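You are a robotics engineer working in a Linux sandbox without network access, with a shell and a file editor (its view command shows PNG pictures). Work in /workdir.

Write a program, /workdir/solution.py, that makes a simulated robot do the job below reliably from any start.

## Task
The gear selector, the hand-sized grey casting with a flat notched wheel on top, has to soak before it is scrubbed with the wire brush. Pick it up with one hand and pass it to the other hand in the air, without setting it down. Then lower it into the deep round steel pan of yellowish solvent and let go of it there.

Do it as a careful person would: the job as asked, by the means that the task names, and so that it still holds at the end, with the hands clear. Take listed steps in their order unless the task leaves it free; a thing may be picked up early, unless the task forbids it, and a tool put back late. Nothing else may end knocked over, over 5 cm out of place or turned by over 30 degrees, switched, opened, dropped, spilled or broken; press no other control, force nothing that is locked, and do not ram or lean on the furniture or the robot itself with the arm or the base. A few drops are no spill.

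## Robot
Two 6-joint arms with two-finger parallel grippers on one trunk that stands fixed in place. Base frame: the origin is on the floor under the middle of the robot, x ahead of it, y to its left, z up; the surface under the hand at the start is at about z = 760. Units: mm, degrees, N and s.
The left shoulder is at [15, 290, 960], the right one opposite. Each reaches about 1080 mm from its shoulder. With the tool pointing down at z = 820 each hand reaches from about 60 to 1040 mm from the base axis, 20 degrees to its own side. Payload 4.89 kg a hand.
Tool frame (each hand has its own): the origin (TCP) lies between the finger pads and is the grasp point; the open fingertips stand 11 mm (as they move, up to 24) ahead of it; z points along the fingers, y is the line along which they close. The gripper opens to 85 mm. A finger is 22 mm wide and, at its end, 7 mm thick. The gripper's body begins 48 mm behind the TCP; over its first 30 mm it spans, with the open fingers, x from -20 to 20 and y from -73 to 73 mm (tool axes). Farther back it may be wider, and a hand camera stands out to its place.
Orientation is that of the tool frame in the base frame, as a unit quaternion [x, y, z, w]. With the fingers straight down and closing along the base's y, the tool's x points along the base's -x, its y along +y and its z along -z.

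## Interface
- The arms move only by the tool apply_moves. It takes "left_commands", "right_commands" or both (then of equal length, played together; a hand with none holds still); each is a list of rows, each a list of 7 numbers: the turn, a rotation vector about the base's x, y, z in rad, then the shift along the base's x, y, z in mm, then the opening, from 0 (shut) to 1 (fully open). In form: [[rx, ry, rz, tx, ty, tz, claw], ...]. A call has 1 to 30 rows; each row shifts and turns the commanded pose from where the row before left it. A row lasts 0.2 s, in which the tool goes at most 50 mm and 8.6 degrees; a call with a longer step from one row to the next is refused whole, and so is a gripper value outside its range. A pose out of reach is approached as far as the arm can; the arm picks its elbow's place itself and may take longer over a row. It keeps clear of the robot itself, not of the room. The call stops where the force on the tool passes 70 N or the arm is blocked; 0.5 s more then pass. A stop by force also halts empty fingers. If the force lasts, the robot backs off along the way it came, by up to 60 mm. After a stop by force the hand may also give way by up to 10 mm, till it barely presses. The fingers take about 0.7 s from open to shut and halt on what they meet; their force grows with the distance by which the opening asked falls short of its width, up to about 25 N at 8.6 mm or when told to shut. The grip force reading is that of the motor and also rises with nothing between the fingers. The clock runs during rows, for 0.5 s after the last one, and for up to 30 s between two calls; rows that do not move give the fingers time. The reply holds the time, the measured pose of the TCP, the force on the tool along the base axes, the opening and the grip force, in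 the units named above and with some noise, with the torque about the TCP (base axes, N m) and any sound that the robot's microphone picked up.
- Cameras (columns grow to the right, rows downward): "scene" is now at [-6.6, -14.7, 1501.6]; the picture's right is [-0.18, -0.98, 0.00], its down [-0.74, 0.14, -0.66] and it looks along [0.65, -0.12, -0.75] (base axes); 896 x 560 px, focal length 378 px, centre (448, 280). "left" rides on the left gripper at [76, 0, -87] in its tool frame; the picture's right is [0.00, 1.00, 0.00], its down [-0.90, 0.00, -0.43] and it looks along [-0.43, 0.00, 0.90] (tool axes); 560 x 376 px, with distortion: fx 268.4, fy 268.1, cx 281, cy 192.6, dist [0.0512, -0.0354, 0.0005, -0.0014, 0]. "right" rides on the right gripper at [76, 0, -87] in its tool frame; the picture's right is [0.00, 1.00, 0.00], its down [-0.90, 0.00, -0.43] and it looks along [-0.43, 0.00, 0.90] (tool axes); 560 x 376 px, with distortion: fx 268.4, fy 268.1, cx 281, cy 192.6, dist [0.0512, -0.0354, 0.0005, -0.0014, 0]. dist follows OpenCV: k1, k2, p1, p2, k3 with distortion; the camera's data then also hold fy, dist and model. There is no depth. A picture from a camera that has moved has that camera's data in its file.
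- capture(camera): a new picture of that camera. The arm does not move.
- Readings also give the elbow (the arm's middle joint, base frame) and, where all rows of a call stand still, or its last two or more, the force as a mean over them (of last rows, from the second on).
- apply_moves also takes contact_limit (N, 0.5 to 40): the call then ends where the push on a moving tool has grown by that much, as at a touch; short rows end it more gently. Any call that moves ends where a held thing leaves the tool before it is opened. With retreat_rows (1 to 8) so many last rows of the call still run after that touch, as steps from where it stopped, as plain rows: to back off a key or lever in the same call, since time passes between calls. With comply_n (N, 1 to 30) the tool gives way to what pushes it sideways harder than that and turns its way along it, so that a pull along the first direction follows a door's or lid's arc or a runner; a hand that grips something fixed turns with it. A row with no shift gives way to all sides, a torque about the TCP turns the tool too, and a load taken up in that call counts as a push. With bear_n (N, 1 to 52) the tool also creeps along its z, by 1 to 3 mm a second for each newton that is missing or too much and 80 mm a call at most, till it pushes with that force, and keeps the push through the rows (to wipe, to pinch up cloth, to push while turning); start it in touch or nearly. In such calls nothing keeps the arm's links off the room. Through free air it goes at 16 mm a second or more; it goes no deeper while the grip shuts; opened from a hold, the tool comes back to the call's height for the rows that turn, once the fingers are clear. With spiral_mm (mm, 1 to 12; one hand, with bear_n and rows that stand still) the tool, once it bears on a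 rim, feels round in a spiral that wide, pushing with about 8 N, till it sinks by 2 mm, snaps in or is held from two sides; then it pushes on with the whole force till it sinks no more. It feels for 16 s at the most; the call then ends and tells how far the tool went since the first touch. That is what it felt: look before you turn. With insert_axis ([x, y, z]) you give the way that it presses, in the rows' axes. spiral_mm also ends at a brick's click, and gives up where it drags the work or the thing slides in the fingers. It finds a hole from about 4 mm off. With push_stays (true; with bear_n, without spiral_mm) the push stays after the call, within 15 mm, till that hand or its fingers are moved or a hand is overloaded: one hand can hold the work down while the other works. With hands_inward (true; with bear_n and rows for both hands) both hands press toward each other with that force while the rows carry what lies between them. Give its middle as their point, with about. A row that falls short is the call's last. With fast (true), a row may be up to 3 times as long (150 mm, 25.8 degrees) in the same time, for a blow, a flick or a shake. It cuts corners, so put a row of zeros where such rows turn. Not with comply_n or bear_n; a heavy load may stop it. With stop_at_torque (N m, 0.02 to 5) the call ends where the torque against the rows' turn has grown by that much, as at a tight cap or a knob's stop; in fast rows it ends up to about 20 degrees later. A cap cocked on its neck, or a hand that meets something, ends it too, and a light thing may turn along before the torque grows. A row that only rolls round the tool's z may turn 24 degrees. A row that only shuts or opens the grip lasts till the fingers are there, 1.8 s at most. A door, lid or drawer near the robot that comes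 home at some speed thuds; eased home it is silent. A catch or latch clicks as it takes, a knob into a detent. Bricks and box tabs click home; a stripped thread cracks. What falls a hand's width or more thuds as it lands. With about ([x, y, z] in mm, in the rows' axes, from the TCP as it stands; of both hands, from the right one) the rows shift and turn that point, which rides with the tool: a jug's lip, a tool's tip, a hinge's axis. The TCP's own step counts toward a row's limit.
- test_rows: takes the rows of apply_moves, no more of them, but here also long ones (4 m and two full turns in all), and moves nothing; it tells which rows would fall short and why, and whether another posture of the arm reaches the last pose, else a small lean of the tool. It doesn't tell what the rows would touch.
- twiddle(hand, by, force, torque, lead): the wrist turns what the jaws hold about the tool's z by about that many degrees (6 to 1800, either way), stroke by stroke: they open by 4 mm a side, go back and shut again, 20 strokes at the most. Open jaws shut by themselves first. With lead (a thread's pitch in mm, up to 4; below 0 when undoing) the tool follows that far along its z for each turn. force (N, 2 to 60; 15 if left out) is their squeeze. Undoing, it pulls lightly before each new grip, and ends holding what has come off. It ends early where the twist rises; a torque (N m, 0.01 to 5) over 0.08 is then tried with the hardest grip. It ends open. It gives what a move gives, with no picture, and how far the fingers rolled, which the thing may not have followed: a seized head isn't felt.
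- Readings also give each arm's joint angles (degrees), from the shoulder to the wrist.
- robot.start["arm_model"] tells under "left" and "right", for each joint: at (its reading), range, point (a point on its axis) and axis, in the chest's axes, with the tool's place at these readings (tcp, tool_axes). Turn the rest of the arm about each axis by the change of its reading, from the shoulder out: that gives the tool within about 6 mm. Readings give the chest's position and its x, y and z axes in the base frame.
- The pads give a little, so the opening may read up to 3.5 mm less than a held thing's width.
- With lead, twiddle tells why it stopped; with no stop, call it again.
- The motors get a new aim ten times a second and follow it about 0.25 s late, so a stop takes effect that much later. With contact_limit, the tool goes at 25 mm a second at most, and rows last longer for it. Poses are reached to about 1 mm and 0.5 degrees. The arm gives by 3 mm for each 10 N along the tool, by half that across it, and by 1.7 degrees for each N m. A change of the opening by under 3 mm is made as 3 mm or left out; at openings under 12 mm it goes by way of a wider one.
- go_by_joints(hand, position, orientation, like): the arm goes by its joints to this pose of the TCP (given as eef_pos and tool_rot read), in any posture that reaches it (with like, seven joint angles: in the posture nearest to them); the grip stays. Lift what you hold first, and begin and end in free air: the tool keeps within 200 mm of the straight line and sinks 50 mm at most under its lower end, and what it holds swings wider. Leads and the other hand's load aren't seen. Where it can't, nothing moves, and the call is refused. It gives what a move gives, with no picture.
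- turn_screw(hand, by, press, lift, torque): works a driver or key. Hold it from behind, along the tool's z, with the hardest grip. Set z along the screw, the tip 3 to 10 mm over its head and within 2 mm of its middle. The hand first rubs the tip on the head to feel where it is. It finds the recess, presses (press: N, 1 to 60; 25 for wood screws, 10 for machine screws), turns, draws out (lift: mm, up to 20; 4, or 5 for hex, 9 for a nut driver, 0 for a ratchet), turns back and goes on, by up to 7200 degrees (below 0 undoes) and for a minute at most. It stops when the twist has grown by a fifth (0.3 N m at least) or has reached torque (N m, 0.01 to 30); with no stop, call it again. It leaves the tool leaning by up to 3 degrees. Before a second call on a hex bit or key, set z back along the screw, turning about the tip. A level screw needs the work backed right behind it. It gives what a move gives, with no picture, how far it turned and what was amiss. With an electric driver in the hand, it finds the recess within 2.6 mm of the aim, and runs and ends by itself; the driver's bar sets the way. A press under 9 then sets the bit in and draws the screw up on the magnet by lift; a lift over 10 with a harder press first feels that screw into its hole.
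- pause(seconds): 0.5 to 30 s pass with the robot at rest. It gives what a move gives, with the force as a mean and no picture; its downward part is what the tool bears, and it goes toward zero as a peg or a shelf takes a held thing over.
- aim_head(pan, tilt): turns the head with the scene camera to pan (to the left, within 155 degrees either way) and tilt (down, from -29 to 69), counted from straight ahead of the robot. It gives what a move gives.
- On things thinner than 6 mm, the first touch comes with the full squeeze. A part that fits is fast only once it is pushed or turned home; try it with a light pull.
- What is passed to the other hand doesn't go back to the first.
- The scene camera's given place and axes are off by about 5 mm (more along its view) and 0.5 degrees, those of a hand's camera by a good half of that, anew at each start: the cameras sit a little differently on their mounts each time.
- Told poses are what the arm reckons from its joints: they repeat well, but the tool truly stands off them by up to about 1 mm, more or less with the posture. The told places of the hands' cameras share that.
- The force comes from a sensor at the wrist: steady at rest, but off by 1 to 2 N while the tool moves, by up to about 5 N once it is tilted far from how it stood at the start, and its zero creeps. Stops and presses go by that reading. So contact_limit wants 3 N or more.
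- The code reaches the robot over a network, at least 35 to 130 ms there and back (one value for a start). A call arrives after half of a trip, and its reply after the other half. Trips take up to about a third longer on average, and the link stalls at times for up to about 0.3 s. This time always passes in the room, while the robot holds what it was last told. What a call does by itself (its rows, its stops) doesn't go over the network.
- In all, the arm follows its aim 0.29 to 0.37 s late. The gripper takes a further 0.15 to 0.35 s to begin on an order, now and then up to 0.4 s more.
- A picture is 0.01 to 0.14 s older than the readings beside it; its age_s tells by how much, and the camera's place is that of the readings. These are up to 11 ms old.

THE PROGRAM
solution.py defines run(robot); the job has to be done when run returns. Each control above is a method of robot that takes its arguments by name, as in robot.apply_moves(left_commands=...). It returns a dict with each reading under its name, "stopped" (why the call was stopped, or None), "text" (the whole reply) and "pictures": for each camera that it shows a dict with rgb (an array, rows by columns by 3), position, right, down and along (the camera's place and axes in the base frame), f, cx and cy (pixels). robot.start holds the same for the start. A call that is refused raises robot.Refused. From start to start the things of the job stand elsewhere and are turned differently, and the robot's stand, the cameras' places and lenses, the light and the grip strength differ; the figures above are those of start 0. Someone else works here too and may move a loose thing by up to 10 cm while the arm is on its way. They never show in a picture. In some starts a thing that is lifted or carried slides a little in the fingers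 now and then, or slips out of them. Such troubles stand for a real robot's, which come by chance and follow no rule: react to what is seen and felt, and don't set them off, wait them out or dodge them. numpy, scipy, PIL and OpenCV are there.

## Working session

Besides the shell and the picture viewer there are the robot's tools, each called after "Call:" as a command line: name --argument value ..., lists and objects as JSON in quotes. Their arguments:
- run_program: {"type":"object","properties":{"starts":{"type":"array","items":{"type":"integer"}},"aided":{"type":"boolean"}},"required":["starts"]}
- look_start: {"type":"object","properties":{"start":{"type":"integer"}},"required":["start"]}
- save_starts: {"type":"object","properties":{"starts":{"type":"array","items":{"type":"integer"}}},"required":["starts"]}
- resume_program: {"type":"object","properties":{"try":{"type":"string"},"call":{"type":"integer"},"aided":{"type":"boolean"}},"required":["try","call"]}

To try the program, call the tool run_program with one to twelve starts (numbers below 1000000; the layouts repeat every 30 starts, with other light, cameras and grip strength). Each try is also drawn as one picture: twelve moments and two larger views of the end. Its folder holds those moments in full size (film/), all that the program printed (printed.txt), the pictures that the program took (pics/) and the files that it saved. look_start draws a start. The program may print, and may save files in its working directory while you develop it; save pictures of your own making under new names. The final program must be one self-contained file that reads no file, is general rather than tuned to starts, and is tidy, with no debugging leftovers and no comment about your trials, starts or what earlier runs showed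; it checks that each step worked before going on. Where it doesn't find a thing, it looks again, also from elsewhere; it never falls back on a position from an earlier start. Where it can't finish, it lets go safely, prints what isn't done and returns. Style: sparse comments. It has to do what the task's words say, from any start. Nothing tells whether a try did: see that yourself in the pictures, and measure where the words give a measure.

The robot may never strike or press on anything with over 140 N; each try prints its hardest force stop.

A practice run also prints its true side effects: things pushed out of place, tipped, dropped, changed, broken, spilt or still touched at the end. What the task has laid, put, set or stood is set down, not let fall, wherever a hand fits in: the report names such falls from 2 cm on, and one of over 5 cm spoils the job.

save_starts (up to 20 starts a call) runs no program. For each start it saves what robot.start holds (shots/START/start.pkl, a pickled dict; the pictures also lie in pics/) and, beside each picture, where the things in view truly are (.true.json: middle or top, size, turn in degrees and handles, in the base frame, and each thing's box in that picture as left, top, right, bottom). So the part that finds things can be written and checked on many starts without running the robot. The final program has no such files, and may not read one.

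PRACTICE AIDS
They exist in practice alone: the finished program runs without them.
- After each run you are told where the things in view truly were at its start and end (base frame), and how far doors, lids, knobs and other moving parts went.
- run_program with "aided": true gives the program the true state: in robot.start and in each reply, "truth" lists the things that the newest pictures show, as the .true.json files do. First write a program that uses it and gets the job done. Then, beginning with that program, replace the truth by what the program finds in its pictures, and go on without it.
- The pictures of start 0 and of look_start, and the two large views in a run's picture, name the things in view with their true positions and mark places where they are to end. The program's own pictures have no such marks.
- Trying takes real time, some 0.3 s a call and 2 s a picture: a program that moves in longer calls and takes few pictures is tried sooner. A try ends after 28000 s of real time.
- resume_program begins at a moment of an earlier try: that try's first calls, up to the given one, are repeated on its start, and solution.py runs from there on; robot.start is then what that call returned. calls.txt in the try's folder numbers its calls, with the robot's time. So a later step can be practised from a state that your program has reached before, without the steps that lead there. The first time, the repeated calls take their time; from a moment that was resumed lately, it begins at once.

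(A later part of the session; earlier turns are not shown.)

```bash
cd /workdir && cat dev/p5_job.py
```

```text
# ---------------------------------------------------------------- plans

CARRY = PAN_RIM + 25
HIGH = BENCH + 320
PASS_SLOPE = 38.0
RELEASE_SLOPES = (43.0, 58.0, 70.0)
RUN_IN = 32.0
OPEN_BENCH = np.array([580, 0, BENCH])


def back(pose, distance):
    return pose @ shift(-distance * Z)


def withdrawn(pose, distance=60.0):
    return shift(0.2 * distance * Z) @ back(pose, distance)


def apart(a, b):
    return float(np.hypot(a[0] - b[0], a[1] - b[1]))


def at_height(tool, grip, lowest):
    """The tool pose, raised or lowered till the lowest point of the held selector is at this height."""
    return shift((lowest - carry(tool @ inv(grip), SELECTOR)[:, 2].min()) * Z) @ tool


def sloping(flat, up, slope):
    """The selector's attitude in which the hand of a flat grip points down a slope toward x."""
    return turn(Y, slope) @ np.array([approach(flat), np.cross(up, approach(flat)), up])


def strain(angles):
    """How far a posture is from an easy one."""
    return np.inf if angles is None else float(np.sum(((angles[2:] - (95, 90, 90, 0)) / (50, 80, 35, 200)) ** 2))


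def plan_pick(arm, part, pan, passing, blocked):
    """A grip in reach and clear of the pan, with the camera high and on the robot's side; or None."""
    outward, floor = unit(part[:3, 3] * (1, 1, 0)), carry(part, SELECTOR)[:, 2].min()
    for grip in first_grips(part):
        options = []
        for way in both_ways(grip):
            tool = part @ way
            if arm.reaches(tool, back(tool, 45), shift(25 * Z) @ tool) and abs(arm.joints(tool)[5]) < 162 \
                    and all(gap(way, other)[1] > 30 for other in blocked):
                skin = np.vstack([carry(back(tool, d), hand_skin(ajar(grip))) for d in (0, 30, 60)])
                camera = carry(tool, (102, 0, -85)) - tool[:3, 3]
                if skin[:, 2].min() > floor + 6 and wall_room(skin, pan[None, :2], abs)[0] > 10:
                    options.append((2 * max(camera @ outward - 40, 0) + 3 * max(70 - camera[2], 0)
                                    + 0.2 * abs(arm.joints(tool)[5]), way))
        if options and own_room(grip) > 2:
            way = min(options, key=lambda option: option[0])[1]
            if not passing or any(room > 4 for room, _ in second_grips(way)):
                return way
    return None


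def beside_pan(part, pan):
    return PAN_RADIUS < apart(middle_of(part), pan) < PAN_RADIUS + 90


def plan_nudge(arm, part, pan):
    """Where shut fingers begin and end a push away from the pan, or else toward the open bench; or None."""
    middle, points, options = middle_of(part), carry(part, SELECTOR), []
    aim, length, leeway = (middle - pan, 70, 90) if beside_pan(part, pan) else (OPEN_BENCH - middle, 130, 40)
    for slant, spin in itertools.product(range(-leeway, leeway + 1, 10), (-90, 90)):
        way = heading(bearing(aim) + slant)
        tool = frame(turn(Z, bearing(way) + spin) @ DOWN, (*middle[:2], BENCH + 45))
        start = next(pose for pose in (shift(-d * way) @ tool for d in itertools.count(40, 5))
                     if min(clearance(back(pose, d), 0, points) for d in (0, 15, 30)) > 10)
        end, goal = shift(length * way) @ start, middle + length * way
        skin = np.vstack([carry(pose, hand_skin(0)) for pose in np.linspace(start, end, 5)])
        if arm.reaches(start, end, back(start, 130), back(end, 70)) and wall_room(skin, pan[None, :2], abs)[0] > 14 \
                and apart(goal, pan) > min(apart(middle, pan), PAN_RADIUS + 90):
            options.append((abs(slant) + 0.3 * apart(goal, OPEN_BENCH) + 10 * strain(arm.joints(start)), start, end))
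    return min(options, key=lambda option: option[0])[1:] if options else None


def plan_pass(giver, taker, pan):
    """The selector's pose for the pass, beside the pan, and the second hand's grip."""
    here, options = giver.load[:3, 3], []
    for room, grip in second_grips(giver.grip)[:4]:
        flat, other, hand = (grip, giver.grip, taker) if kind(grip) == 'flat' else (giver.grip, grip, giver)
        tilted = sloping(flat, -approach(other), PASS_SLOPE)
        for x, y in itertools.product((480, 540, 600, 660), range(-350, 351, 50)):
            nearest = min(apart(p, pan) for p in np.linspace(here[:2], (x, y), 20))
            detour = (apart((x, y), pan) + apart((x, y), here) + 8 * max(PAN_RADIUS + 80 - nearest, 0)) / 200
            for direction in -hand.arm.sign * np.arange(20, 111, 15) if apart((x, y), pan) > 250 else ():
                part = resting(turn(Z, direction) @ tilted, np.array([x, y, 0]), CARRY)
                cost = strain(giver.arm.joints(part @ giver.grip)) + strain(taker.arm.joints(part @ grip))
                options.append((cost + detour - room, part, grip))
    for cost, part, grip in sorted(options, key=lambda option: option[0]):
        giving, taking = part @ giver.grip, part @ grip
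        if cost < np.inf and taker.arm.reaches(back(taking, 160)) and giver.arm.reaches(back(giving, 120)):
            links = np.vstack([taker.arm.spine(back(taking, d)) for d in (0, 160)])
            if cdist(links, giver.arm.spine(giving)).min() > 165 and links[:, 2].min() > PAN_RIM + 70:
                return part, grip
    raise Trouble('the hands find no way to meet')


def fit_in_pan(grip, slope):
    """A tool pose that rests the selector in a pan at the origin, with most room from its wall; and that room."""
    lay = sloping(grip, Z, slope) if kind(grip) == 'flat' else levelled(np.eye(3), RESTS[int(kind(grip) == 'foot')])
    tool, skin = at_height(frame(lay) @ grip, grip, PAN_FLOOR), hand_skin(OPEN)
    points = np.vstack([carry(withdrawn(tool, d), skin) for d in range(0, 61, 15)])
    points = np.vstack([carry(tool @ inv(grip), SELECTOR), points])
    middles = np.array(list(itertools.product(range(-48, 49, 3), repeat=2)), float)
    rooms = wall_room(points[points[:, 2] < PAN_RIM + 25][::2], middles)
    return shift((*-middles[np.argmax(rooms)], 0)) @ tool, rooms.max()


def plan_release(hand, place, floor, least_room):
    """The tool pose from which the selector is eased onto the floor at a place, as upright as a pan allows."""
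    for slope in RELEASE_SLOPES:
        tool, room = fit_in_pan(hand.grip, slope)
        if room > least_room:
            break
    options = []
    for direction in range(0, 360, 15):
        ready = frame(turn(Z, direction), (place[0], place[1], floor - PAN_FLOOR)) @ back(tool, RUN_IN)
        above = at_height(ready, hand.grip, CARRY + 40)
        cost = sum(strain(hand.arm.joints(pose)) for pose in (above, back(ready, -RUN_IN)))
        options.append((cost + gap(ready, hand.pose)[1] / 60, ready, above))
    for cost, ready, above in sorted(options, key=lambda option: option[0]):
        if cost < np.inf and hand.arm.way(hand.pose, above):
            return ready
    raise Trouble(f'the {hand.name} hand cannot reach where the selector is to go')


# ---------------------------------------------------------------- the job

OVERLOOKS = [(780, 150), (780, -150), (700, 450), (700, -450), (480, 200), (480, -200)]


class Job:
    def __init__(self, robot):
        self.body = Body(robot)
        self.hands = self.body.hands
        self.pan = None
        self.last_seen = None
        self.free_place = None
        self.carrier = None
        self.passed = False
        self.lowered = False
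        self.least_room = 3.0
        self.blocked = []

    def floor_at(self, place):
        return PAN_FLOOR if apart(place, self.pan) < PAN_RADIUS - 20 else BENCH

    def hands_for(self, place):
        """The hands by their nearness to a place, favouring the one that had the selector last."""
        return sorted(self.hands, key=lambda hand: apart(hand.arm.base, place) - 400 * (hand is self.carrier))

    def other(self, hand):
        return self.hands[hand is self.hands[0]]

    def rise(self, hand):
        if hand.pose[2, 3] < HIGH - 60:
            hand.go(hand.arm.within_reach(shift((HIGH - 50 - hand.pose[2, 3]) * Z) @ hand.pose), touch=15.0)

    def park(self, hand):
        """Take an empty hand up and aside."""
        if gap(hand.pose, hand.park)[0] > 10:
            self.rise(hand)
            hand.go(hand.park)
        hand.set_opening(OPEN)

    def overlook(self, hand, place, height=HIGH):
        """A view from above a place, with the other hand out of the way."""
        self.park(self.other(hand))
        self.rise(hand)
        hand.set_opening(OPEN)
        hand.go(hand.arm.within_reach(frame(turn(Y, 8) @ DOWN, (*np.clip(place[:2], (400, -450), (800, 450)), height))))
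        return hand.look()

    def find_pan(self):
        for hand in self.hands:
            self.park(hand)
        self.body.do('aim_head', pan=0, tilt=50)
        guess = pan_in(View(self.body.picture('scene')), (650, 0), 600)
        for place in ([] if guess is None else [guess + 50 * X]) + OVERLOOKS:
            self.pan = pan_in(self.overlook(self.hands_for(place)[0], place), place, 300)
            if self.pan is not None:
                return
        raise Trouble('the pan is not to be seen')

    def find_selector(self):
        steps = [(0, 0, 0), (120, 0, 0), (60, 160, 0), (60, -160, 0), (-140, 0, 0)]
        for place in ([] if self.last_seen is None else list(self.last_seen + steps)) + OVERLOOKS:
            hand = self.hands_for(place)[0]
            view, near = self.overlook(hand, place), hand.pose[:3, 3] + 60 * X
            part = standing_in(view, near, 330, self.floor_at)
            if part is None:
                part = lying_in(without_wall(view, self.pan), near, 330, self.floor_at)
                if part is not None:
                    part = self.look_again(self.overlook(hand, middle_of(part), HIGH - 45), part, 40)
            if part is not None:
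                self.last_seen = middle_of(part)
                return part
        raise Trouble('the selector is not seen anywhere')

    def look_again(self, view, part, leeway=12):
        """The selector's pose from a nearer view, or None if it is no longer there."""
        if part[2, 2] > 0.9:
            seen = standing_in(view, part[:3, 3], 130, self.floor_at)
        else:
            seen, match = fit_silhouette(without_wall(view, self.pan), part, 0.6)
            seen = seen if match > 0.55 else None
        return seen if seen is not None and gap(seen, part)[0] < leeway and gap(seen, part)[1] < leeway else None

    def choose_grip(self, part):
        """Once passed, the selector is held by the second hand alone."""
        hands, blocked, self.blocked = self.hands_for(middle_of(part)), self.blocked, []
        for passing, hand in [(False, self.carrier)] if self.passed else itertools.product((True, False), hands):
            grip = plan_pick(hand.arm, part, self.pan, passing, blocked)
            if grip is not None:
                self.blocked = blocked + [grip]
                return hand, grip
        self.nudge(part)
        raise Trouble('the selector could not be taken where it lay')

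    def nudge(self, part):
        """Push the selector, with shut fingers, to where it can be taken."""
        for hand in self.hands_for(middle_of(part)):
            push = plan_nudge(hand.arm, part, self.pan)
            if push is not None:
                start, end = push
                self.park(self.other(hand))
                hand.set_opening(0.0)
                hand.go(hand.arm.within_reach(shift((HIGH - 30 - start[2, 3]) * Z) @ start))
                hand.go(back(start, 130))
                hand.go(start, touch=5.0)
                hand.feel(end, 9.0)
                hand.go(shift(10 * unit((start - end)[:3, 3])) @ hand.pose, touch=9.0)
                self.last_seen = middle_of(part) + (hand.pose - start)[:3, 3]
                return

    def reach_for(self, hand, grip, part):
        """Bring an open hand to its grip, looking again on the way. False if the selector has gone."""
        above = hand.arm.within_reach(back(part @ grip, 130))
        step = (HIGH - 30 - above[2, 3]) * Z - 50 * unit(part[:3, 3] * (1, 1, 0))
        hand.go(hand.arm.within_reach(shift(step) @ above))
        for distance in (130, 45):
            hand.go(hand.arm.within_reach(back(part @ grip, distance), 0), touch=7.0)
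            if kind(grip) == 'rim' or distance > 100:
                part = self.look_again(hand.view() if kind(grip) == 'rim' else hand.look(), part)
            if part is None:
                return False
        hand.go(hand.arm.within_reach(part @ grip, 0), touch=4.0)
        return True

    def pick(self, part):
        hand, grip = self.choose_grip(part)
        self.park(self.other(hand))
        hand.set_opening(ajar(grip))
        found = self.reach_for(hand, grip, part)
        self.blocked = []
        if not found:
            raise Trouble('the selector is no longer where it was')
        if not hand.seize(grip):
            raise Trouble('the jaws missed the selector')
        self.carrier, self.free_place = hand, middle_of(hand.load)
        away = 25 * unit((self.free_place - self.pan) * (1, 1, 0)) * beside_pan(hand.load, self.pan)
        hand.go(hand.arm.within_reach(shift(25 * Z + away) @ hand.pose, 0), step=8)
        if kind(grip) == 'rim' and not self.check_grip(hand, hand):
            raise Trouble('the wheel is not seen between the fingers')

    def bring_in(self, hand):
        """Raise the selector above the pan's rim, drawing it toward the robot and out of the clutter."""
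        here, step = middle_of(hand.load), np.zeros(3)
        while np.linalg.norm(step) < 200 and apart(here + step, (0, 0)) > 740 and apart(here + step, self.pan) > 250:
            step -= 10 * unit(here * (1, 1, 0))
        hand.go(hand.arm.within_reach(at_height(shift(step) @ hand.pose, hand.grip, CARRY)), touch=10.0)
        self.free_place = middle_of(hand.load)

    @staticmethod
    def check_grip(hand, watcher):
        """Measure how the selector now sits in a hand, if the watcher's camera faces its wheel."""
        part = held_in(watcher.view(), hand.load) if watcher.pose[:3, 2] @ hand.load[:3, 2] < -0.5 else None
        if part is not None:
            hand.grip = inv(part) @ hand.pose
        return part is not None

    def present(self, giver, taker):
        """Carry the selector level to where the hands meet and tilt it there. Gives the taker's grip."""
        part, grip = plan_pass(giver, taker, self.pan)
        level = resting(levelled(part[:3, :3], -approach(giver.grip)), middle_of(part), CARRY) @ giver.grip
        if giver.arm.way(giver.pose, level):
            giver.go(level)
        giver.go(part @ giver.grip)
        self.free_place = middle_of(part)
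        return grip

    def hand_over(self, giver, taker):
        grip = self.present(giver, taker)
        taker.set_opening(ajar(grip))
        taker.go(taker.arm.within_reach(shift(60 * Z) @ back(giver.load @ grip, 160)))
        taker.go(back(giver.load @ grip, 90))
        for _ in range(3):
            self.check_grip(giver, taker if kind(grip) == 'rim' else giver)
            grip = next((other for _, other in second_grips(giver.grip) if gap(other, grip)[1] < 30), None)
            if grip is None:
                raise Trouble('there is no room for the second hand')
            taker.go(back(giver.load @ grip, 55), touch=6.0)
            if taker.feel(giver.load @ grip, 4.0) and taker.seize(grip):
                break
            taker.set_opening(ajar(grip))
            taker.go(back(taker.pose, 80), touch=12.0)
        else:
            raise Trouble('the second hand gets no hold')
        self.carrier, self.passed = taker, True
        giver.set_opening(ajar(giver.grip))
        giver.go(back(giver.pose, 45), touch=8.0)
        self.check_grip(taker, giver)
        giver.go(back(giver.pose, 75))
        self.park(giver)

    def hover(self, hand):
        """Carry the selector over the pan and see that this is still there. Gives the pose to lower it to."""
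        for lift in (40, 110, 110, 200, 110, 110):
            ready = plan_release(hand, self.pan, PAN_FLOOR, self.least_room)
            hand.go(hand.arm.within_reach(at_height(ready, hand.grip, CARRY + lift)))
            seen = pan_in(hand.look(), self.pan, 130, 0.3)
            if seen is not None and apart(seen, self.pan) < 11:
                return ready
            seen = pan_in(View(self.body.picture('scene')), self.pan, 150) if seen is None else seen
            self.pan = self.pan if seen is None else seen
        raise Trouble('the pan is no longer to be seen')

    def lower(self, hand, ready):
        """The last part runs along the fingers, so a slide in them only makes the selector touch down sooner."""
        if not hand.feel(ready, 5.0) or hand.feel(back(ready, -RUN_IN - 16), 3.0, step=4):
            self.least_room += 10
            hand.go(hand.arm.within_reach(at_height(hand.pose, hand.grip, CARRY)), touch=15.0)
            raise Trouble('the selector did not come to rest on the bottom')
        self.last_seen = middle_of(hand.load)

    @staticmethod
    def let_go(hand):
        touch, grip = hand.pose, hand.grip
        if kind(grip) == 'flat':
            # It leans on the lower finger, which eases it down onto its foot.
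            hand.set_opening(grip_width(grip) + 8)
            hand.feel(shift(-14 * Z) @ touch, 8.0)
            hand.set_opening(OPEN)
            hand.go(shift(-2 * Z) @ touch, touch=12.0)
        else:
            hand.set_opening(ajar(grip))
        hand.go(withdrawn(hand.pose), touch=12.0)

    def check_pan(self, hand):
        view = self.overlook(hand, self.pan + 30 * X, HIGH - 40)
        seen = pan_in(view, self.pan, 130)
        self.pan = self.pan if seen is None else seen
        if covered_share(view, self.pan) < 0.1:
            self.lowered = False
            raise Trouble('the selector is not seen in the pan')
        self.park(hand)

    def attempt(self):
        if self.pan is None:
            self.find_pan()
        if not self.lowered:
            if not any(hand.holds for hand in self.hands):
                self.pick(self.find_selector())
            if carry(self.carrier.load, SELECTOR)[:, 2].min() < PAN_RIM + 10:
                self.bring_in(self.carrier)
            if not self.passed:
                self.hand_over(self.carrier, self.other(self.carrier))
            self.lower(self.carrier, self.hover(self.carrier))
            self.lowered = True
            self.let_go(self.carrier)
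        self.check_pan(self.carrier)

    def recover(self, for_good):
        """Draw the empty hands back. Put the selector on the bench if it is not passed yet, or for good."""
        for hand in sorted(self.hands, key=lambda hand: hand.holds):
            if hand.holds and (for_good or not self.passed):
                ready = plan_release(hand, self.free_place, self.floor_at(self.free_place), 0)
                hand.go(at_height(ready, hand.grip, CARRY), touch=12.0)
                self.lower(hand, ready)
                self.let_go(hand)
            elif not hand.holds and hand.pose[2, 3] < HIGH - 60:
                hand.set_opening(min(max(hand.opening, hand.read('width') + 15), OPEN))
                hand.feel(hand.arm.within_reach(back(hand.pose, 70)), 15.0)
            if not hand.holds and (for_good or self.other(hand).holds):
                self.park(hand)

    def run(self, tries=14):
        for count in range(tries + 2):
            try:
                if count:
                    self.recover(count >= tries)
                if count >= tries:
                    break
                return self.attempt()
            except Trouble as trouble:
                print('Trouble:', trouble)
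                self.last_seen = trouble.place if isinstance(trouble, Dropped) else self.last_seen
        steps = ['passing the selector', 'lowering it into the pan', 'getting the hands clear of it']
        print('Not done:', ', '.join(steps[self.passed + self.lowered:]))


def run(robot):
    Job(robot).run()
```

```bash
cd /workdir && cat dev/p3_grips.py dev/p4_arms.py
```

```text
# ---------------------------------------------------------------- grips
# A grip is a tool pose in the selector's frame.

OPEN = 85.0
SQUEEZE = 11.0
BELOW_WHEEL = np.vstack([points for name, points in SOLIDS.items() if name != 'wheel'])


def hand_links(width):
    """A hand as bars in the tool's y-z plane: two ends, a radius, and the reach along x."""
    pad = width / 2
    y, z = pad + 7.5, np.sqrt(57.5 ** 2 - (pad - 5.7) ** 2) - 77.5
    finger = np.array([(pad + 4, z + 40.5, pad + 4, z + 11, 4, -11, 11),
                       (pad + 7, z + 28, pad + 10, z + 6, 5, -10, 10),
                       (y, z, y + 18, z - 6.5, 6, -13.5, 13.5),
                       (y, z, 13.2, -77.5, 6, -19.5, 19.5),
                       (y + 18, z - 6.5, 62, z - 54, 6, -13.5, 13.5),
                       (30, -83.5, 62, z - 54, 6, -13.5, 13.5)])
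    body = [(-14, -65, 14, -65, 10, -20, 20), (-35, -88, 35, -88, 18, -30, 30), (0, -120, 0, -200, 38, -38, 38),
            (-3, -103, 3, -103, 18, 40, 102), (0, -88, 0, -115, 12, -58, -36)]
    return np.vstack([finger, finger * (-1, 1, -1, 1, 1, 1, 1), body])


def hand_skin(width):
    points = []
    for y0, z0, y1, z1, radius, x0, x1 in hand_links(width):
        spine = np.linspace((y0, z0), (y1, z1), int(np.hypot(y1 - y0, z1 - z0) / 10) + 2)
        round_it = radius * heading(np.arange(0, 360, 60.0 if radius < 8 else 30.0))[:, :2]
        points += [(x, *(p + q)) for x in np.linspace(x0, x1, 3) for p in spine for q in round_it]
    return np.array(points)


def clearance(tool, width, points):
    """The least distance from a hand at this pose to the points."""
    links, p = hand_links(width), carry(inv(tool), points)
    bar, offset = links[:, 2:4] - links[:, :2], p[:, None, 1:] - links[:, :2]
    share = np.clip(np.sum(offset * bar, -1) / np.sum(bar * bar, -1), 0, 1)
    round_it = np.linalg.norm(offset - share[..., None] * bar, axis=-1) - links[:, 4]
    beside = np.maximum(links[:, 5] - p[:, :1], p[:, :1] - links[:, 6])
    outside = np.hypot(np.maximum(round_it, 0), np.maximum(beside, 0))
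    return float(np.min(outside + np.minimum(np.maximum(round_it, beside), 0)))


def wall_room(points, middles, side=np.positive):
    """The least distance from the points to the wall of a pan, for each of these middles; outside counts below 0."""
    radius = np.linalg.norm(points[:, :2] - middles[:, None], axis=-1)
    wall = np.interp(points[:, 2], (PAN_FLOOR, PAN_RIM), (104, 113))
    above = np.maximum(points[:, 2] - PAN_RIM, 0)
    return np.where(above > 0, np.hypot(wall - radius, above), side(wall - radius)).min(1)


def kind(grip):
    """'flat' is on the wheel's top and the foot's sole, 'rim' on the wheel's rim, 'foot' on the foot's walls."""
    return 'flat' if abs(grip[2, 1]) > 0.7 else 'rim' if grip[2, 3] > MIDDLE[2] else 'foot'


def grip_width(grip):
    return {'flat': WHEEL_TOP, 'rim': 2 * WHEEL_RADIUS, 'foot': FOOT_BACK - FOOT_FRONT}[kind(grip)]


def ajar(grip):
    return min(grip_width(grip) + 15, OPEN)


def approach(grip):
    """The way along which a grip comes to the selector, its lean left out."""
    return {'flat': unit(grip[:3, 2] * (1, 1, 0)), 'rim': -Z, 'foot': Z}[kind(grip)]


def both_ways(grip):
    return grip, grip @ frame(turn(Z, 180))


def own_room(grip):
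    """The room between a hand and the selector, apart from where the pads are meant to touch."""
    if kind(grip) == 'rim':
        return clearance(grip, grip_width(grip), BELOW_WHEEL) + 2
    return min(clearance(grip, width, SELECTOR) for width in (grip_width(grip) + 10, ajar(grip))) - 1


def rim_grips(leans, sides):
    """Upright ones first, and those that leave the back of the foot to the second hand."""
    options = [(abs(lean + 8) + 2 * abs(side) + 0.8 * min(abs(across - 65), 15 + abs(across - 100)), across, lean, side)
               for across, lean, side in itertools.product(range(60, 116, 5), leans, sides)]
    for _, across, lean, side in sorted(options):
        rot = turn(Z, across - 90) @ turn(Y, -lean) @ turn(X, side) @ DOWN
        depth = 3.5 - abs(lean) / 8 - abs(side) / 3
        yield frame(rot, 50 * Z + depth * rot[:, 2])


def foot_grips():
    for lean, offset in itertools.product(range(-35, 36, 5), (0, 7)):
        yield 5, frame(turn(Y, lean), (offset, (FOOT_FRONT + FOOT_BACK) / 2, -1 - abs(lean) / 10))


def flat_grips(sides, radius):
    """Those whose upper finger passes the fittings, each with its room there."""
    fittings = np.vstack([SOLIDS[name] for name in ('clamp', 'lever', 'cable block')])
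    for side, offset in itertools.product(sides, (0, -4.5, 4.5, -9, 9)):
        out = heading(float(side))
        grip = frame(np.column_stack([np.cross(out, Z), Z, -out]), MIDDLE + radius * out + offset * np.cross(Z, out))
        room = clearance(grip, WHEEL_TOP + 2, fittings[fittings[:, 2] > WHEEL_TOP])
        if room > 2:
            yield room - 0.1 * abs(offset), grip


def first_grips(part):
    """Grips that take the selector off the bench, the best first."""
    if part[2, 2] > 0.9:
        return rim_grips(range(-50, 51, 5), range(-10, 11, 5))
    grips = [*foot_grips(), *flat_grips(range(0, 360, 5), 22)]
    grips = [(np.degrees(np.arccos(-0.999 * part[2, :3] @ grip[:3, 2])) - 5 * min(room, 5), grip)
             for room, grip in grips]
    return [grip for cost, grip in sorted(grips, key=lambda option: option[0]) if cost < 25]


def second_grips(first):
    """Grips for the second hand, each with its room beside the first, the roomiest first. One of the two is flat."""
    skin = carry(first, np.vstack([hand_skin(grip_width(first)), hand_skin(ajar(first))]))
    skin = skin[np.linalg.norm(skin - MIDDLE, axis=1) < 190]
    if kind(first) == 'flat':
        grips = [(own_room(grip), grip) for grip in rim_grips((-20, -10, 0, 10), (0,))]
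    else:
        grips = [(room, grip) for room, grip in flat_grips((*range(65, 121, 5), *range(225, 251, 5)), 28)
                 if abs(grip[:3, 2] @ first[:3, 1]) < 0.87]
    grips = [(min(room, *(clearance(way, width, skin) for width in (grip_width(way), ajar(way)))), way)
             for room, grip in grips for way in both_ways(grip)]
    return sorted((option for option in grips if option[0] > 1.5), key=lambda option: -option[0])


# ---------------------------------------------------------------- arms

class Trouble(Exception):
    """A step did not work out."""


class Dropped(Trouble):
    """The selector has left the fingers."""

    def __init__(self, text, place):
        super().__init__(text)
        self.place = place


class Arm:
    """Joint angles for a tool pose, in the posture that the arm starts in."""

    def __init__(self, model, chest, sign):
        joints = [0, 1, 3, 4, 5, 6]
        points, axes = np.array(model['point'])[joints] + chest, np.array(model['axis'])[joints]
        wrist = points[5] + axes[5] * ((points[4] - points[5]) @ axes[5])
        self.sign, self.base = sign, points[0]
        self.upper, self.fore = (np.linalg.norm(np.cross(points[k + 1] - points[k], axes[1])) for k in (1, 2))
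        self.side = (wrist - self.base) @ axes[1]
        self.wrist = np.linalg.norm(wrist - points[4])
        self.tool = np.linalg.norm(np.array(model['tcp']) + chest - wrist)
        self.range = np.array(model['range'], float)[joints]

    def joints(self, pose):
        """None where the pose is out of reach, or near a limit or a singular posture."""
        x, y, z = pose[:3, :3].T
        wrist = pose[:3, 3] - self.tool * z - self.base
        out = np.hypot(*wrist[:2])
        if out < abs(self.side) + 90:
            return None
        swing = bearing(wrist) - np.degrees(np.arcsin(self.side / out))
        ahead, across = heading(swing), heading(swing + 90)
        link = unit(np.cross(z, across))
        end = wrist - self.wrist * link
        length = np.hypot(end @ ahead, end[2])
        if abs(z @ across) > 0.88 or not 200 < length < self.upper + self.fore - 4:
            return None
        elbow = np.arccos((length ** 2 - self.upper ** 2 - self.fore ** 2) / (2 * self.upper * self.fore))
        shoulder = np.arctan2(end @ ahead, end[2]) - np.arctan2(self.fore * np.sin(elbow),
                                                                self.upper + self.fore * np.cos(elbow))
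        angles = np.degrees([-self.sign * np.radians(swing), shoulder, elbow,
                             shoulder + elbow + np.arctan2(link[2], link @ ahead),
                             np.arccos(-self.sign * (z @ across)), self.sign * np.arctan2(-y @ link, -x @ link)])
        inside = np.all((angles > self.range[:, 0] + 4) & (angles < self.range[:, 1] - 4))
        return angles if inside else None

    def spine(self, pose):
        """Points along the middle of the links, from the shoulder to the gripper's body."""
        swing, shoulder, bend = self.joints(pose)[:3]
        rot = turn(Z, -self.sign * swing)
        elbow = self.base + self.upper * rot @ turn(Y, shoulder) @ Z
        end, aside = elbow + self.fore * rot @ turn(Y, shoulder + bend) @ Z, self.side * rot @ Y
        corners = [self.base + aside, elbow + aside, elbow, end, end + aside,
                   *carry(pose, [-self.tool * Z, -150 * Z])]
        return np.vstack([np.linspace(a, b, 9) for a, b in zip(corners, corners[1:])])

    def reaches(self, *poses):
        return all(self.joints(pose) is not None for pose in poses)

    def inward(self, pose):
        return unit((self.base - pose[:3, 3]) * (1, 1, 0))

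    def within_reach(self, pose, margin=20.0):
        """The pose, drawn toward the shoulder as far as need be."""
        poses = (shift(d * self.inward(pose)) @ pose for d in range(0, 400, 5))
        return next((p for p in poses if self.reaches(p, shift(-margin * self.inward(pose)) @ p)), pose)

    def way(self, start, goal, step=45.0, angle=8.0):
        """Poses along a line, eased in and out. It bows inward, or turns the long way round, if it must."""
        change = goal[:3, :3] @ start[:3, :3].T
        quat = Rotation.from_matrix(change).as_quat()
        short = (2 * bearing((quat[3], quat[2])) + 180) % 360 - 180
        tilt = np.degrees(Rotation.from_matrix(turn(Z, -short) @ change).as_rotvec())
        spins = (short, short - np.copysign(360, short)) if start[2, 3] > PAN_RIM + 50 else (short,)
        for spin, bow in itertools.product(spins, (0, 0.3, 0.6, 1)):
            rows = max(gap(start, goal)[0] / step, np.hypot(spin, np.linalg.norm(tilt)) / angle)
            sag = 4 * bow * min(8 * rows, 120) * self.inward(start)
            times = np.linspace(0, 1, int((1.5 + bow) * rows) + 3)
            poses = [frame(turn(Z, spin * t) @ turn(tilt, t) @ start[:3, :3],
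                           start[:3, 3] + t * (goal[:3, 3] - start[:3, 3]) + t * (1 - t) * sag)
                     for t in times ** 2 * (3 - 2 * times)]
            angles = [self.joints(pose) for pose in poses]
            first = next((k for k, a in enumerate(angles[:4]) if a is not None), 0)
            if all(a is not None for a in angles[first:]) and np.all(abs(np.diff(angles[first:], axis=0)) < 40):
                return poses
        return None


class Hand:
    """One arm with its gripper and camera. While it holds the selector, grip is its pose in that one's frame."""

    def __init__(self, body, name):
        self.body, self.name = body, name
        self.arm = Arm(body.readings['arm_model'][name], np.array(body.readings['chest position']),
                       1 if name == 'left' else -1)
        self.opening = OPEN
        self.grip = None
        self.mount = None
        self.park = frame(DOWN, (380, 620 * self.arm.sign, 1100))

    def read(self, what):
        return np.array(self.body.readings[f'{self.name}_{what}'], float)

    @property
    def pose(self):
        return frame(Rotation.from_quat(self.read('tool_rot')).as_matrix(), self.read('eef_pos'))

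    @property
    def holds(self):
        return self.grip is not None

    @property
    def load(self):
        return self.pose @ inv(self.grip)

    def send(self, rows, **options):
        rows = [[*map(float, row), self.opening / OPEN] for row in rows]
        return self.body.do('apply_moves', **{f'{self.name}_commands': rows}, **options)

    def feel(self, goal, touch, step=45.0):
        """Move along a straight line. False if it ends at a touch of that many newtons."""
        poses = self.arm.way(self.pose, goal, *((min(step, 30.0), 6.0) if self.holds else (step, 8.0)))
        if poses is None:
            raise Trouble(f'the {self.name} arm has no way to {np.round(goal[:3, 3])}')
        rows = [[*Rotation.from_matrix(b[:3, :3] @ a[:3, :3].T).as_rotvec(), *(b[:3, 3] - a[:3, 3])]
                for a, b in zip(poses, poses[1:])]
        for first in range(0, len(rows), 30):
            if self.send(rows[first:first + 30], **({'contact_limit': touch} if touch else {})):
                return False
        distance, angle = gap(self.pose, goal)
        if distance > 8 or angle > 4:
            raise Trouble(f'the {self.name} arm fell short of {np.round(goal[:3, 3])}')
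        return True

    def go(self, goal, touch=None, step=45.0):
        if not self.feel(goal, touch, step):
            raise Trouble(f'the {self.name} hand met something on its way to {np.round(goal[:3, 3])}')

    def set_opening(self, width):
        self.grip = None
        if width != self.opening:
            self.opening = width
            self.send([np.zeros(6)])

    def seize(self, grip):
        """Shut firmly, but only a little past the grip's width. True if the jaws halt there."""
        self.set_opening(grip_width(grip) - SQUEEZE)
        if abs(self.read('width') - grip_width(grip) + 0.5) < 3.5:
            self.grip = grip
        return self.holds

    def view(self, picture=None):
        picture = picture or self.body.picture(self.name)
        if self.mount is None and self.read('width') > OPEN - 0.5:
            mount, share = find_mount(View(picture), self.pose)
            self.mount = mount if share > 0.8 else None
        return View(picture, self.mount)

    def look(self):
        """A view with the fingers and what they hold left out."""
        view, skin = self.view(), hand_skin(min(self.read('width'), OPEN))
        for side in (-1, 1):
            view.hide(carry(self.pose, skin[(side * skin[:, 1] > 20) & (skin[:, 2] > -70)]))
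        if self.holds:
            view.hide(carry(self.load, 1.1 * SELECTOR - 3 * Z))
        return view


class Body:
    """The robot's controls, with the newest readings and a watch on what the hands hold."""

    def __init__(self, robot):
        self.robot, self.readings = robot, dict(robot.start)
        self.hands = [Hand(self, name) for name in ('left', 'right')]
        for hand in self.hands:
            hand.view(robot.start['pictures'][hand.name])

    def do(self, control, **arguments):
        try:
            self.readings.update(getattr(self.robot, control)(**arguments))
        except self.robot.Refused as refusal:
            raise Trouble(f'{control} was refused: {refusal}')
        stopped = self.readings['stopped']
        for hand in self.hands:
            if hand.holds and ('left the tool' in (stopped or '') or hand.read('width') < hand.opening + 4):
                place, hand.grip = hand.load[:3, 3], None
                raise Dropped(f'the selector slipped out of the {hand.name} hand', place)
        return stopped

    def picture(self, camera):
        return self.robot.capture(camera=camera)['pictures'][camera]
```

```bash
cd /workdir && cat dev/pic.py && ls shots | tr '\n' ' ' && ls && cat dev/mock.py | head -150
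```

```text
import sys;sys.path.insert(0,'/workdir/dev')
from util import *
import glob,os
CAM=frame(Rotation.from_matrix(np.array([[0,1,0],[-0.9023,0,-0.4312],[-0.4312,0,0.9023]]).T).as_matrix(),(76,0,-87))
def picture(run,name):
    p=json.load(open(f'/workdir/runs/{run}/pics/{name}.json'));p['rgb']=np.ascontiguousarray(cv2.imread(f'/workdir/runs/{run}/pics/{name}.png')[...,::-1]);return p
def start(run): return pickle.load(open(f"/workdir/shots/{run.split('start')[1]}/start.pkl",'rb'))
@__import__('functools').cache
def mount(run,h):
    s=start(run);return find_mount(View(s['pictures'][h]),tool(s,h))
def view(run,name,hide=True,width=85):
    p=picture(run,name);h=name.split('_')[1];s=start(run);T=View(p).pose@inv(View(s['pictures'][h]).pose)@tool(s,h);m,sh=mount(run,name.split('_')[1]);v=View(p,m if sh>0.8 else None)
    if hide:
        skin=hand_skin(width)
        for side in (-1,1): v.hide(carry(T,skin[(side*skin[:,1]>20)&(skin[:,2]>-70)]))
    return v,T
def names(run): return [os.path.basename(x)[:-4] for x in sorted(glob.glob(f'/workdir/runs/{run}/pics/*.png'))]
0 1 10 1030 10539 107083 11 11600 12 12661 13 14 140118 15 151129 16 17 18 19 2 20 2051 21 22 23 24 25 26 27 28 29 3 30000 3112 4 41012 4173 5 52024 5234 6 6295 63035 7 7356 74047 8 8417 85058 9 9478 build.sh
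dev
dev_bak_0955
pics
runs
shots
solution.py
start0
view
import sys;sys.path.insert(0,'/workdir/dev')
from util import *
import vis,glob,traceback
class Refused(Exception): pass
class Mock:
    Refused=Refused
    def __init__(s,i,rng,part=None,pan=None,drop=None,rest=0,slide=0):
        s.start=pickle.load(open(f'/workdir/shots/{i}/start.pkl','rb'));s.rng=rng;s.rest=rest;s.slide=slide
        t=json.load(open(glob.glob(f'/workdir/shots/{i}/pics/*scene*.true.json')[0]))['things']
        g=thing(t,'gear selector');R=turn(Z,g['yaw'])
        s.part=frame(R,np.array([*g['centre'][:2],760.])-R@(1.5,2.5,0))
        if part is not None: s.part=shift((*part[:2],0))@s.part@frame(turn(Z,part[2]))
        s.pan=np.array([*thing(t,'parts wash pan')['centre'][:2],836.])+((*pan,0) if pan is not None else 0)
        s.T={h:tool(s.start,h) for h in('left','right')};s.w={h:85.1 for h in s.T};s.hold={};s.clock=0;s.drop=drop;s.n={'left':0,'right':0};s.log=[]
        s.arms={h:Arm(s.start['arm_model'][h],np.array(s.start['chest position']),g) for h,g in(('left',1),('right',-1))}
        s.armgap=s.low=s.wall=s.handgap=s.pwall=999;s.takes=[];s.fell=None
    def reply(s,stopped=None):
        r=dict(stopped=stopped)
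        for h in s.T:
            r[h+'_eef_pos']=s.T[h][:3,3];r[h+'_tool_rot']=Rotation.from_matrix(s.T[h][:3,:3]).as_quat();r[h+'_width']=s.w[h]
        return r
    def capture(s,camera): return dict(pictures={camera:s.start['pictures'][camera]})
    def aim_head(s,**k): return s.reply()
    def watch(s,h):
        if all(s.arms[k].reaches(s.T[k]) for k in s.T):
            a,b=(s.arms[k].spine(s.T[k]) for k in s.T);s.armgap=min(s.armgap,cdist(a,b).min())
        if s.T[h][2,3]<1000:
            sk=carry(s.T[h],SKIN(round(s.w[h])));s.wall=min(s.wall,wall_room(sk,s.pan[None,:2],abs)[0])
            if apart(s.T[h][:3,3],s.pan)>110: s.low=min(s.low,sk[:,2].min()-BENCH)
        if gap(*s.T.values())[0]<330:
            o='left' if h=='right' else 'right';s.handgap=min(s.handgap,clearance(s.T[o],min(s.w[o],85),carry(s.T[h],SKIN(round(s.w[h])))))
    def apply_moves(s,contact_limit=None,**kw):
        (k,rows),=kw.items();h=k.split('_')[0];s.clock+=0.9
        for r in rows:
            assert np.linalg.norm(r[3:6])<=50 and np.degrees(np.linalg.norm(r[:3]))<=8.6,r
            s.clock+=max(0.2,np.linalg.norm(r[3:6])/25 if contact_limit else 0)
            s.T[h]=frame(Rotation.from_rotvec(r[:3]).as_matrix()@s.T[h][:3,:3],s.T[h][:3,3]+r[3:6])
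            G=inv(s.part)@s.T[h]
            if h in s.hold:
                if r[6]*85>s.w[h]:
                    del s.hold[h]
                    if not s.hold: s.settle()
                else:
                    s.part=s.T[h]@inv(s.hold[h])
                    low=carry(s.part,SELECTOR)[:,2].min();fl=s.floor()
                    if low<fl-1.5 and r[5]<0:
                        s.T[h]=shift(np.array(r[3:6])*(fl-low)/r[5])@s.T[h];s.part=s.T[h]@inv(s.hold[h]);return s.reply('touch')
            elif np.linalg.norm(G[:3,3]-30*Z)<45 and r[6]*85<grip_width(G) and not any(r[:6]):
                s.hold[h]=G;s.w[h]=grip_width(G);s.takes.append(h[0]+':'+kind(G)+f'{np.degrees(np.arccos(-s.T[h][2,2])):.0f}')
            if h not in s.hold: s.w[h]=r[6]*85
            s.log.append((h,s.T[h].copy(),s.part.copy(),bool(s.hold)));s.watch(h)
            if h in s.hold and apart(s.part[:3,3],s.pan)<100: s.pwall=min(s.pwall,wall_room(carry(s.part,SELECTOR),s.pan[None,:2])[0])
        if h in s.hold and len(s.hold)==1:
            s.n[h]+=1
            if s.slide and (h,s.n[h])==('left',3):
                s.part=shift(-s.slide*Z)@s.part;s.hold[h]=inv(s.part)@s.T[h]
            if s.slide and h=='right' and s.n[h] in(1,2):
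                s.part=shift(10*s.T[h][:3,2])@s.part;s.hold[h]=inv(s.part)@s.T[h]
            if (h,s.n[h])==s.drop:
                s.hold={};s.w[h]=rows[-1][6]*85
                while True:
                    p=s.part[:3,3]+s.rng.uniform(0,150)*heading(s.rng.uniform(0,360))
                    if (apart(p,s.pan)>185 or apart(p,s.pan)<30) and 380<p[0]<1040: break
                s.part[:3,3]=p
                s.part=resting(turn(Z,s.rng.uniform(0,360))@levelled(np.eye(3),RESTS[s.rest]),p,s.floor());s.fell=(s.rest,p[:2].round())
                return s.reply('the held thing left the tool')
        return s.reply()
    def floor(s): return PAN_FLOOR if apart(s.part[:3,3],s.pan)<110 else BENCH
    def settle(s):
        up=RESTS[np.argmax(RESTS@s.part[2,:3])];s.part=resting(levelled(s.part[:3,:3],up),middle_of(s.part),s.floor())
import functools
SKIN=functools.cache(hand_skin)
def go(m):
    vis.pan_in=lambda *a,**k:m.pan.copy();vis.standing_in=lambda *a,**k:m.part.copy() if m.part[2,2]>0.9 else None;vis.held_in=lambda *a,**k:m.part.copy()
    vis.lying_in=lambda *a,**k:m.part.copy();vis.fit_silhouette=lambda *a,**k:(m.part.copy(),1);vis.covered_share=lambda *a:1*(apart(m.part[:3,3],m.pan)<80)
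    vis.find_mount=lambda *a:(np.eye(4),1)
    t=time.time()
    try: vis.run(m)
    except Exception: traceback.print_exc()
    return time.time()-t
if __name__=='__main__':
    import io,contextlib
    mode=sys.argv[1] if len(sys.argv)>1 else ''
    seed=int(sys.argv[2]) if len(sys.argv)>2 else 0
    for i in map(int,sys.argv[3:]) if len(sys.argv)>3 else range(30):
        kw={};rng=np.random.default_rng(100*seed+i)
        if 'm' in mode: kw['part']=(*(rng.uniform(30,100)*heading(rng.uniform(0,360))[:2]),rng.uniform(-40,40))
        if 'p' in mode: kw['pan']=rng.uniform(30,100)*heading(rng.uniform(0,360))[:2]
        if 'l' in mode: kw['drop']=('left',int(rng.integers(3,7)))
        if 'r' in mode: kw['drop']=('right',1)
        if 's' in mode: kw['slide']=8
        if 'L' in mode: kw['rest']=int(rng.choice([1,1,1,2,2,2,3,4,5]))
        m=Mock(i,rng,**kw);p0=m.part.copy();f=io.StringIO()
        with contextlib.redirect_stdout(f): dt=go(m)
        print(i,p0[:2,3].round(),'pan',m.pan[:2].round(),f'clock {m.clock:.0f} cpu {dt:.0f} end {apart(middle_of(m.part),m.pan):.0f} arms {m.armgap:.0f} hands {m.handgap:.1f} low {m.low:.0f} wall {m.wall:.0f}/{m.pwall:.0f}',m.fell or '',' '.join(m.takes),
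          [l[9:] for l in f.getvalue().split('\n') if l[:3] in('Tro','Not') and 'slipped' not in l][:3],flush=True)
```

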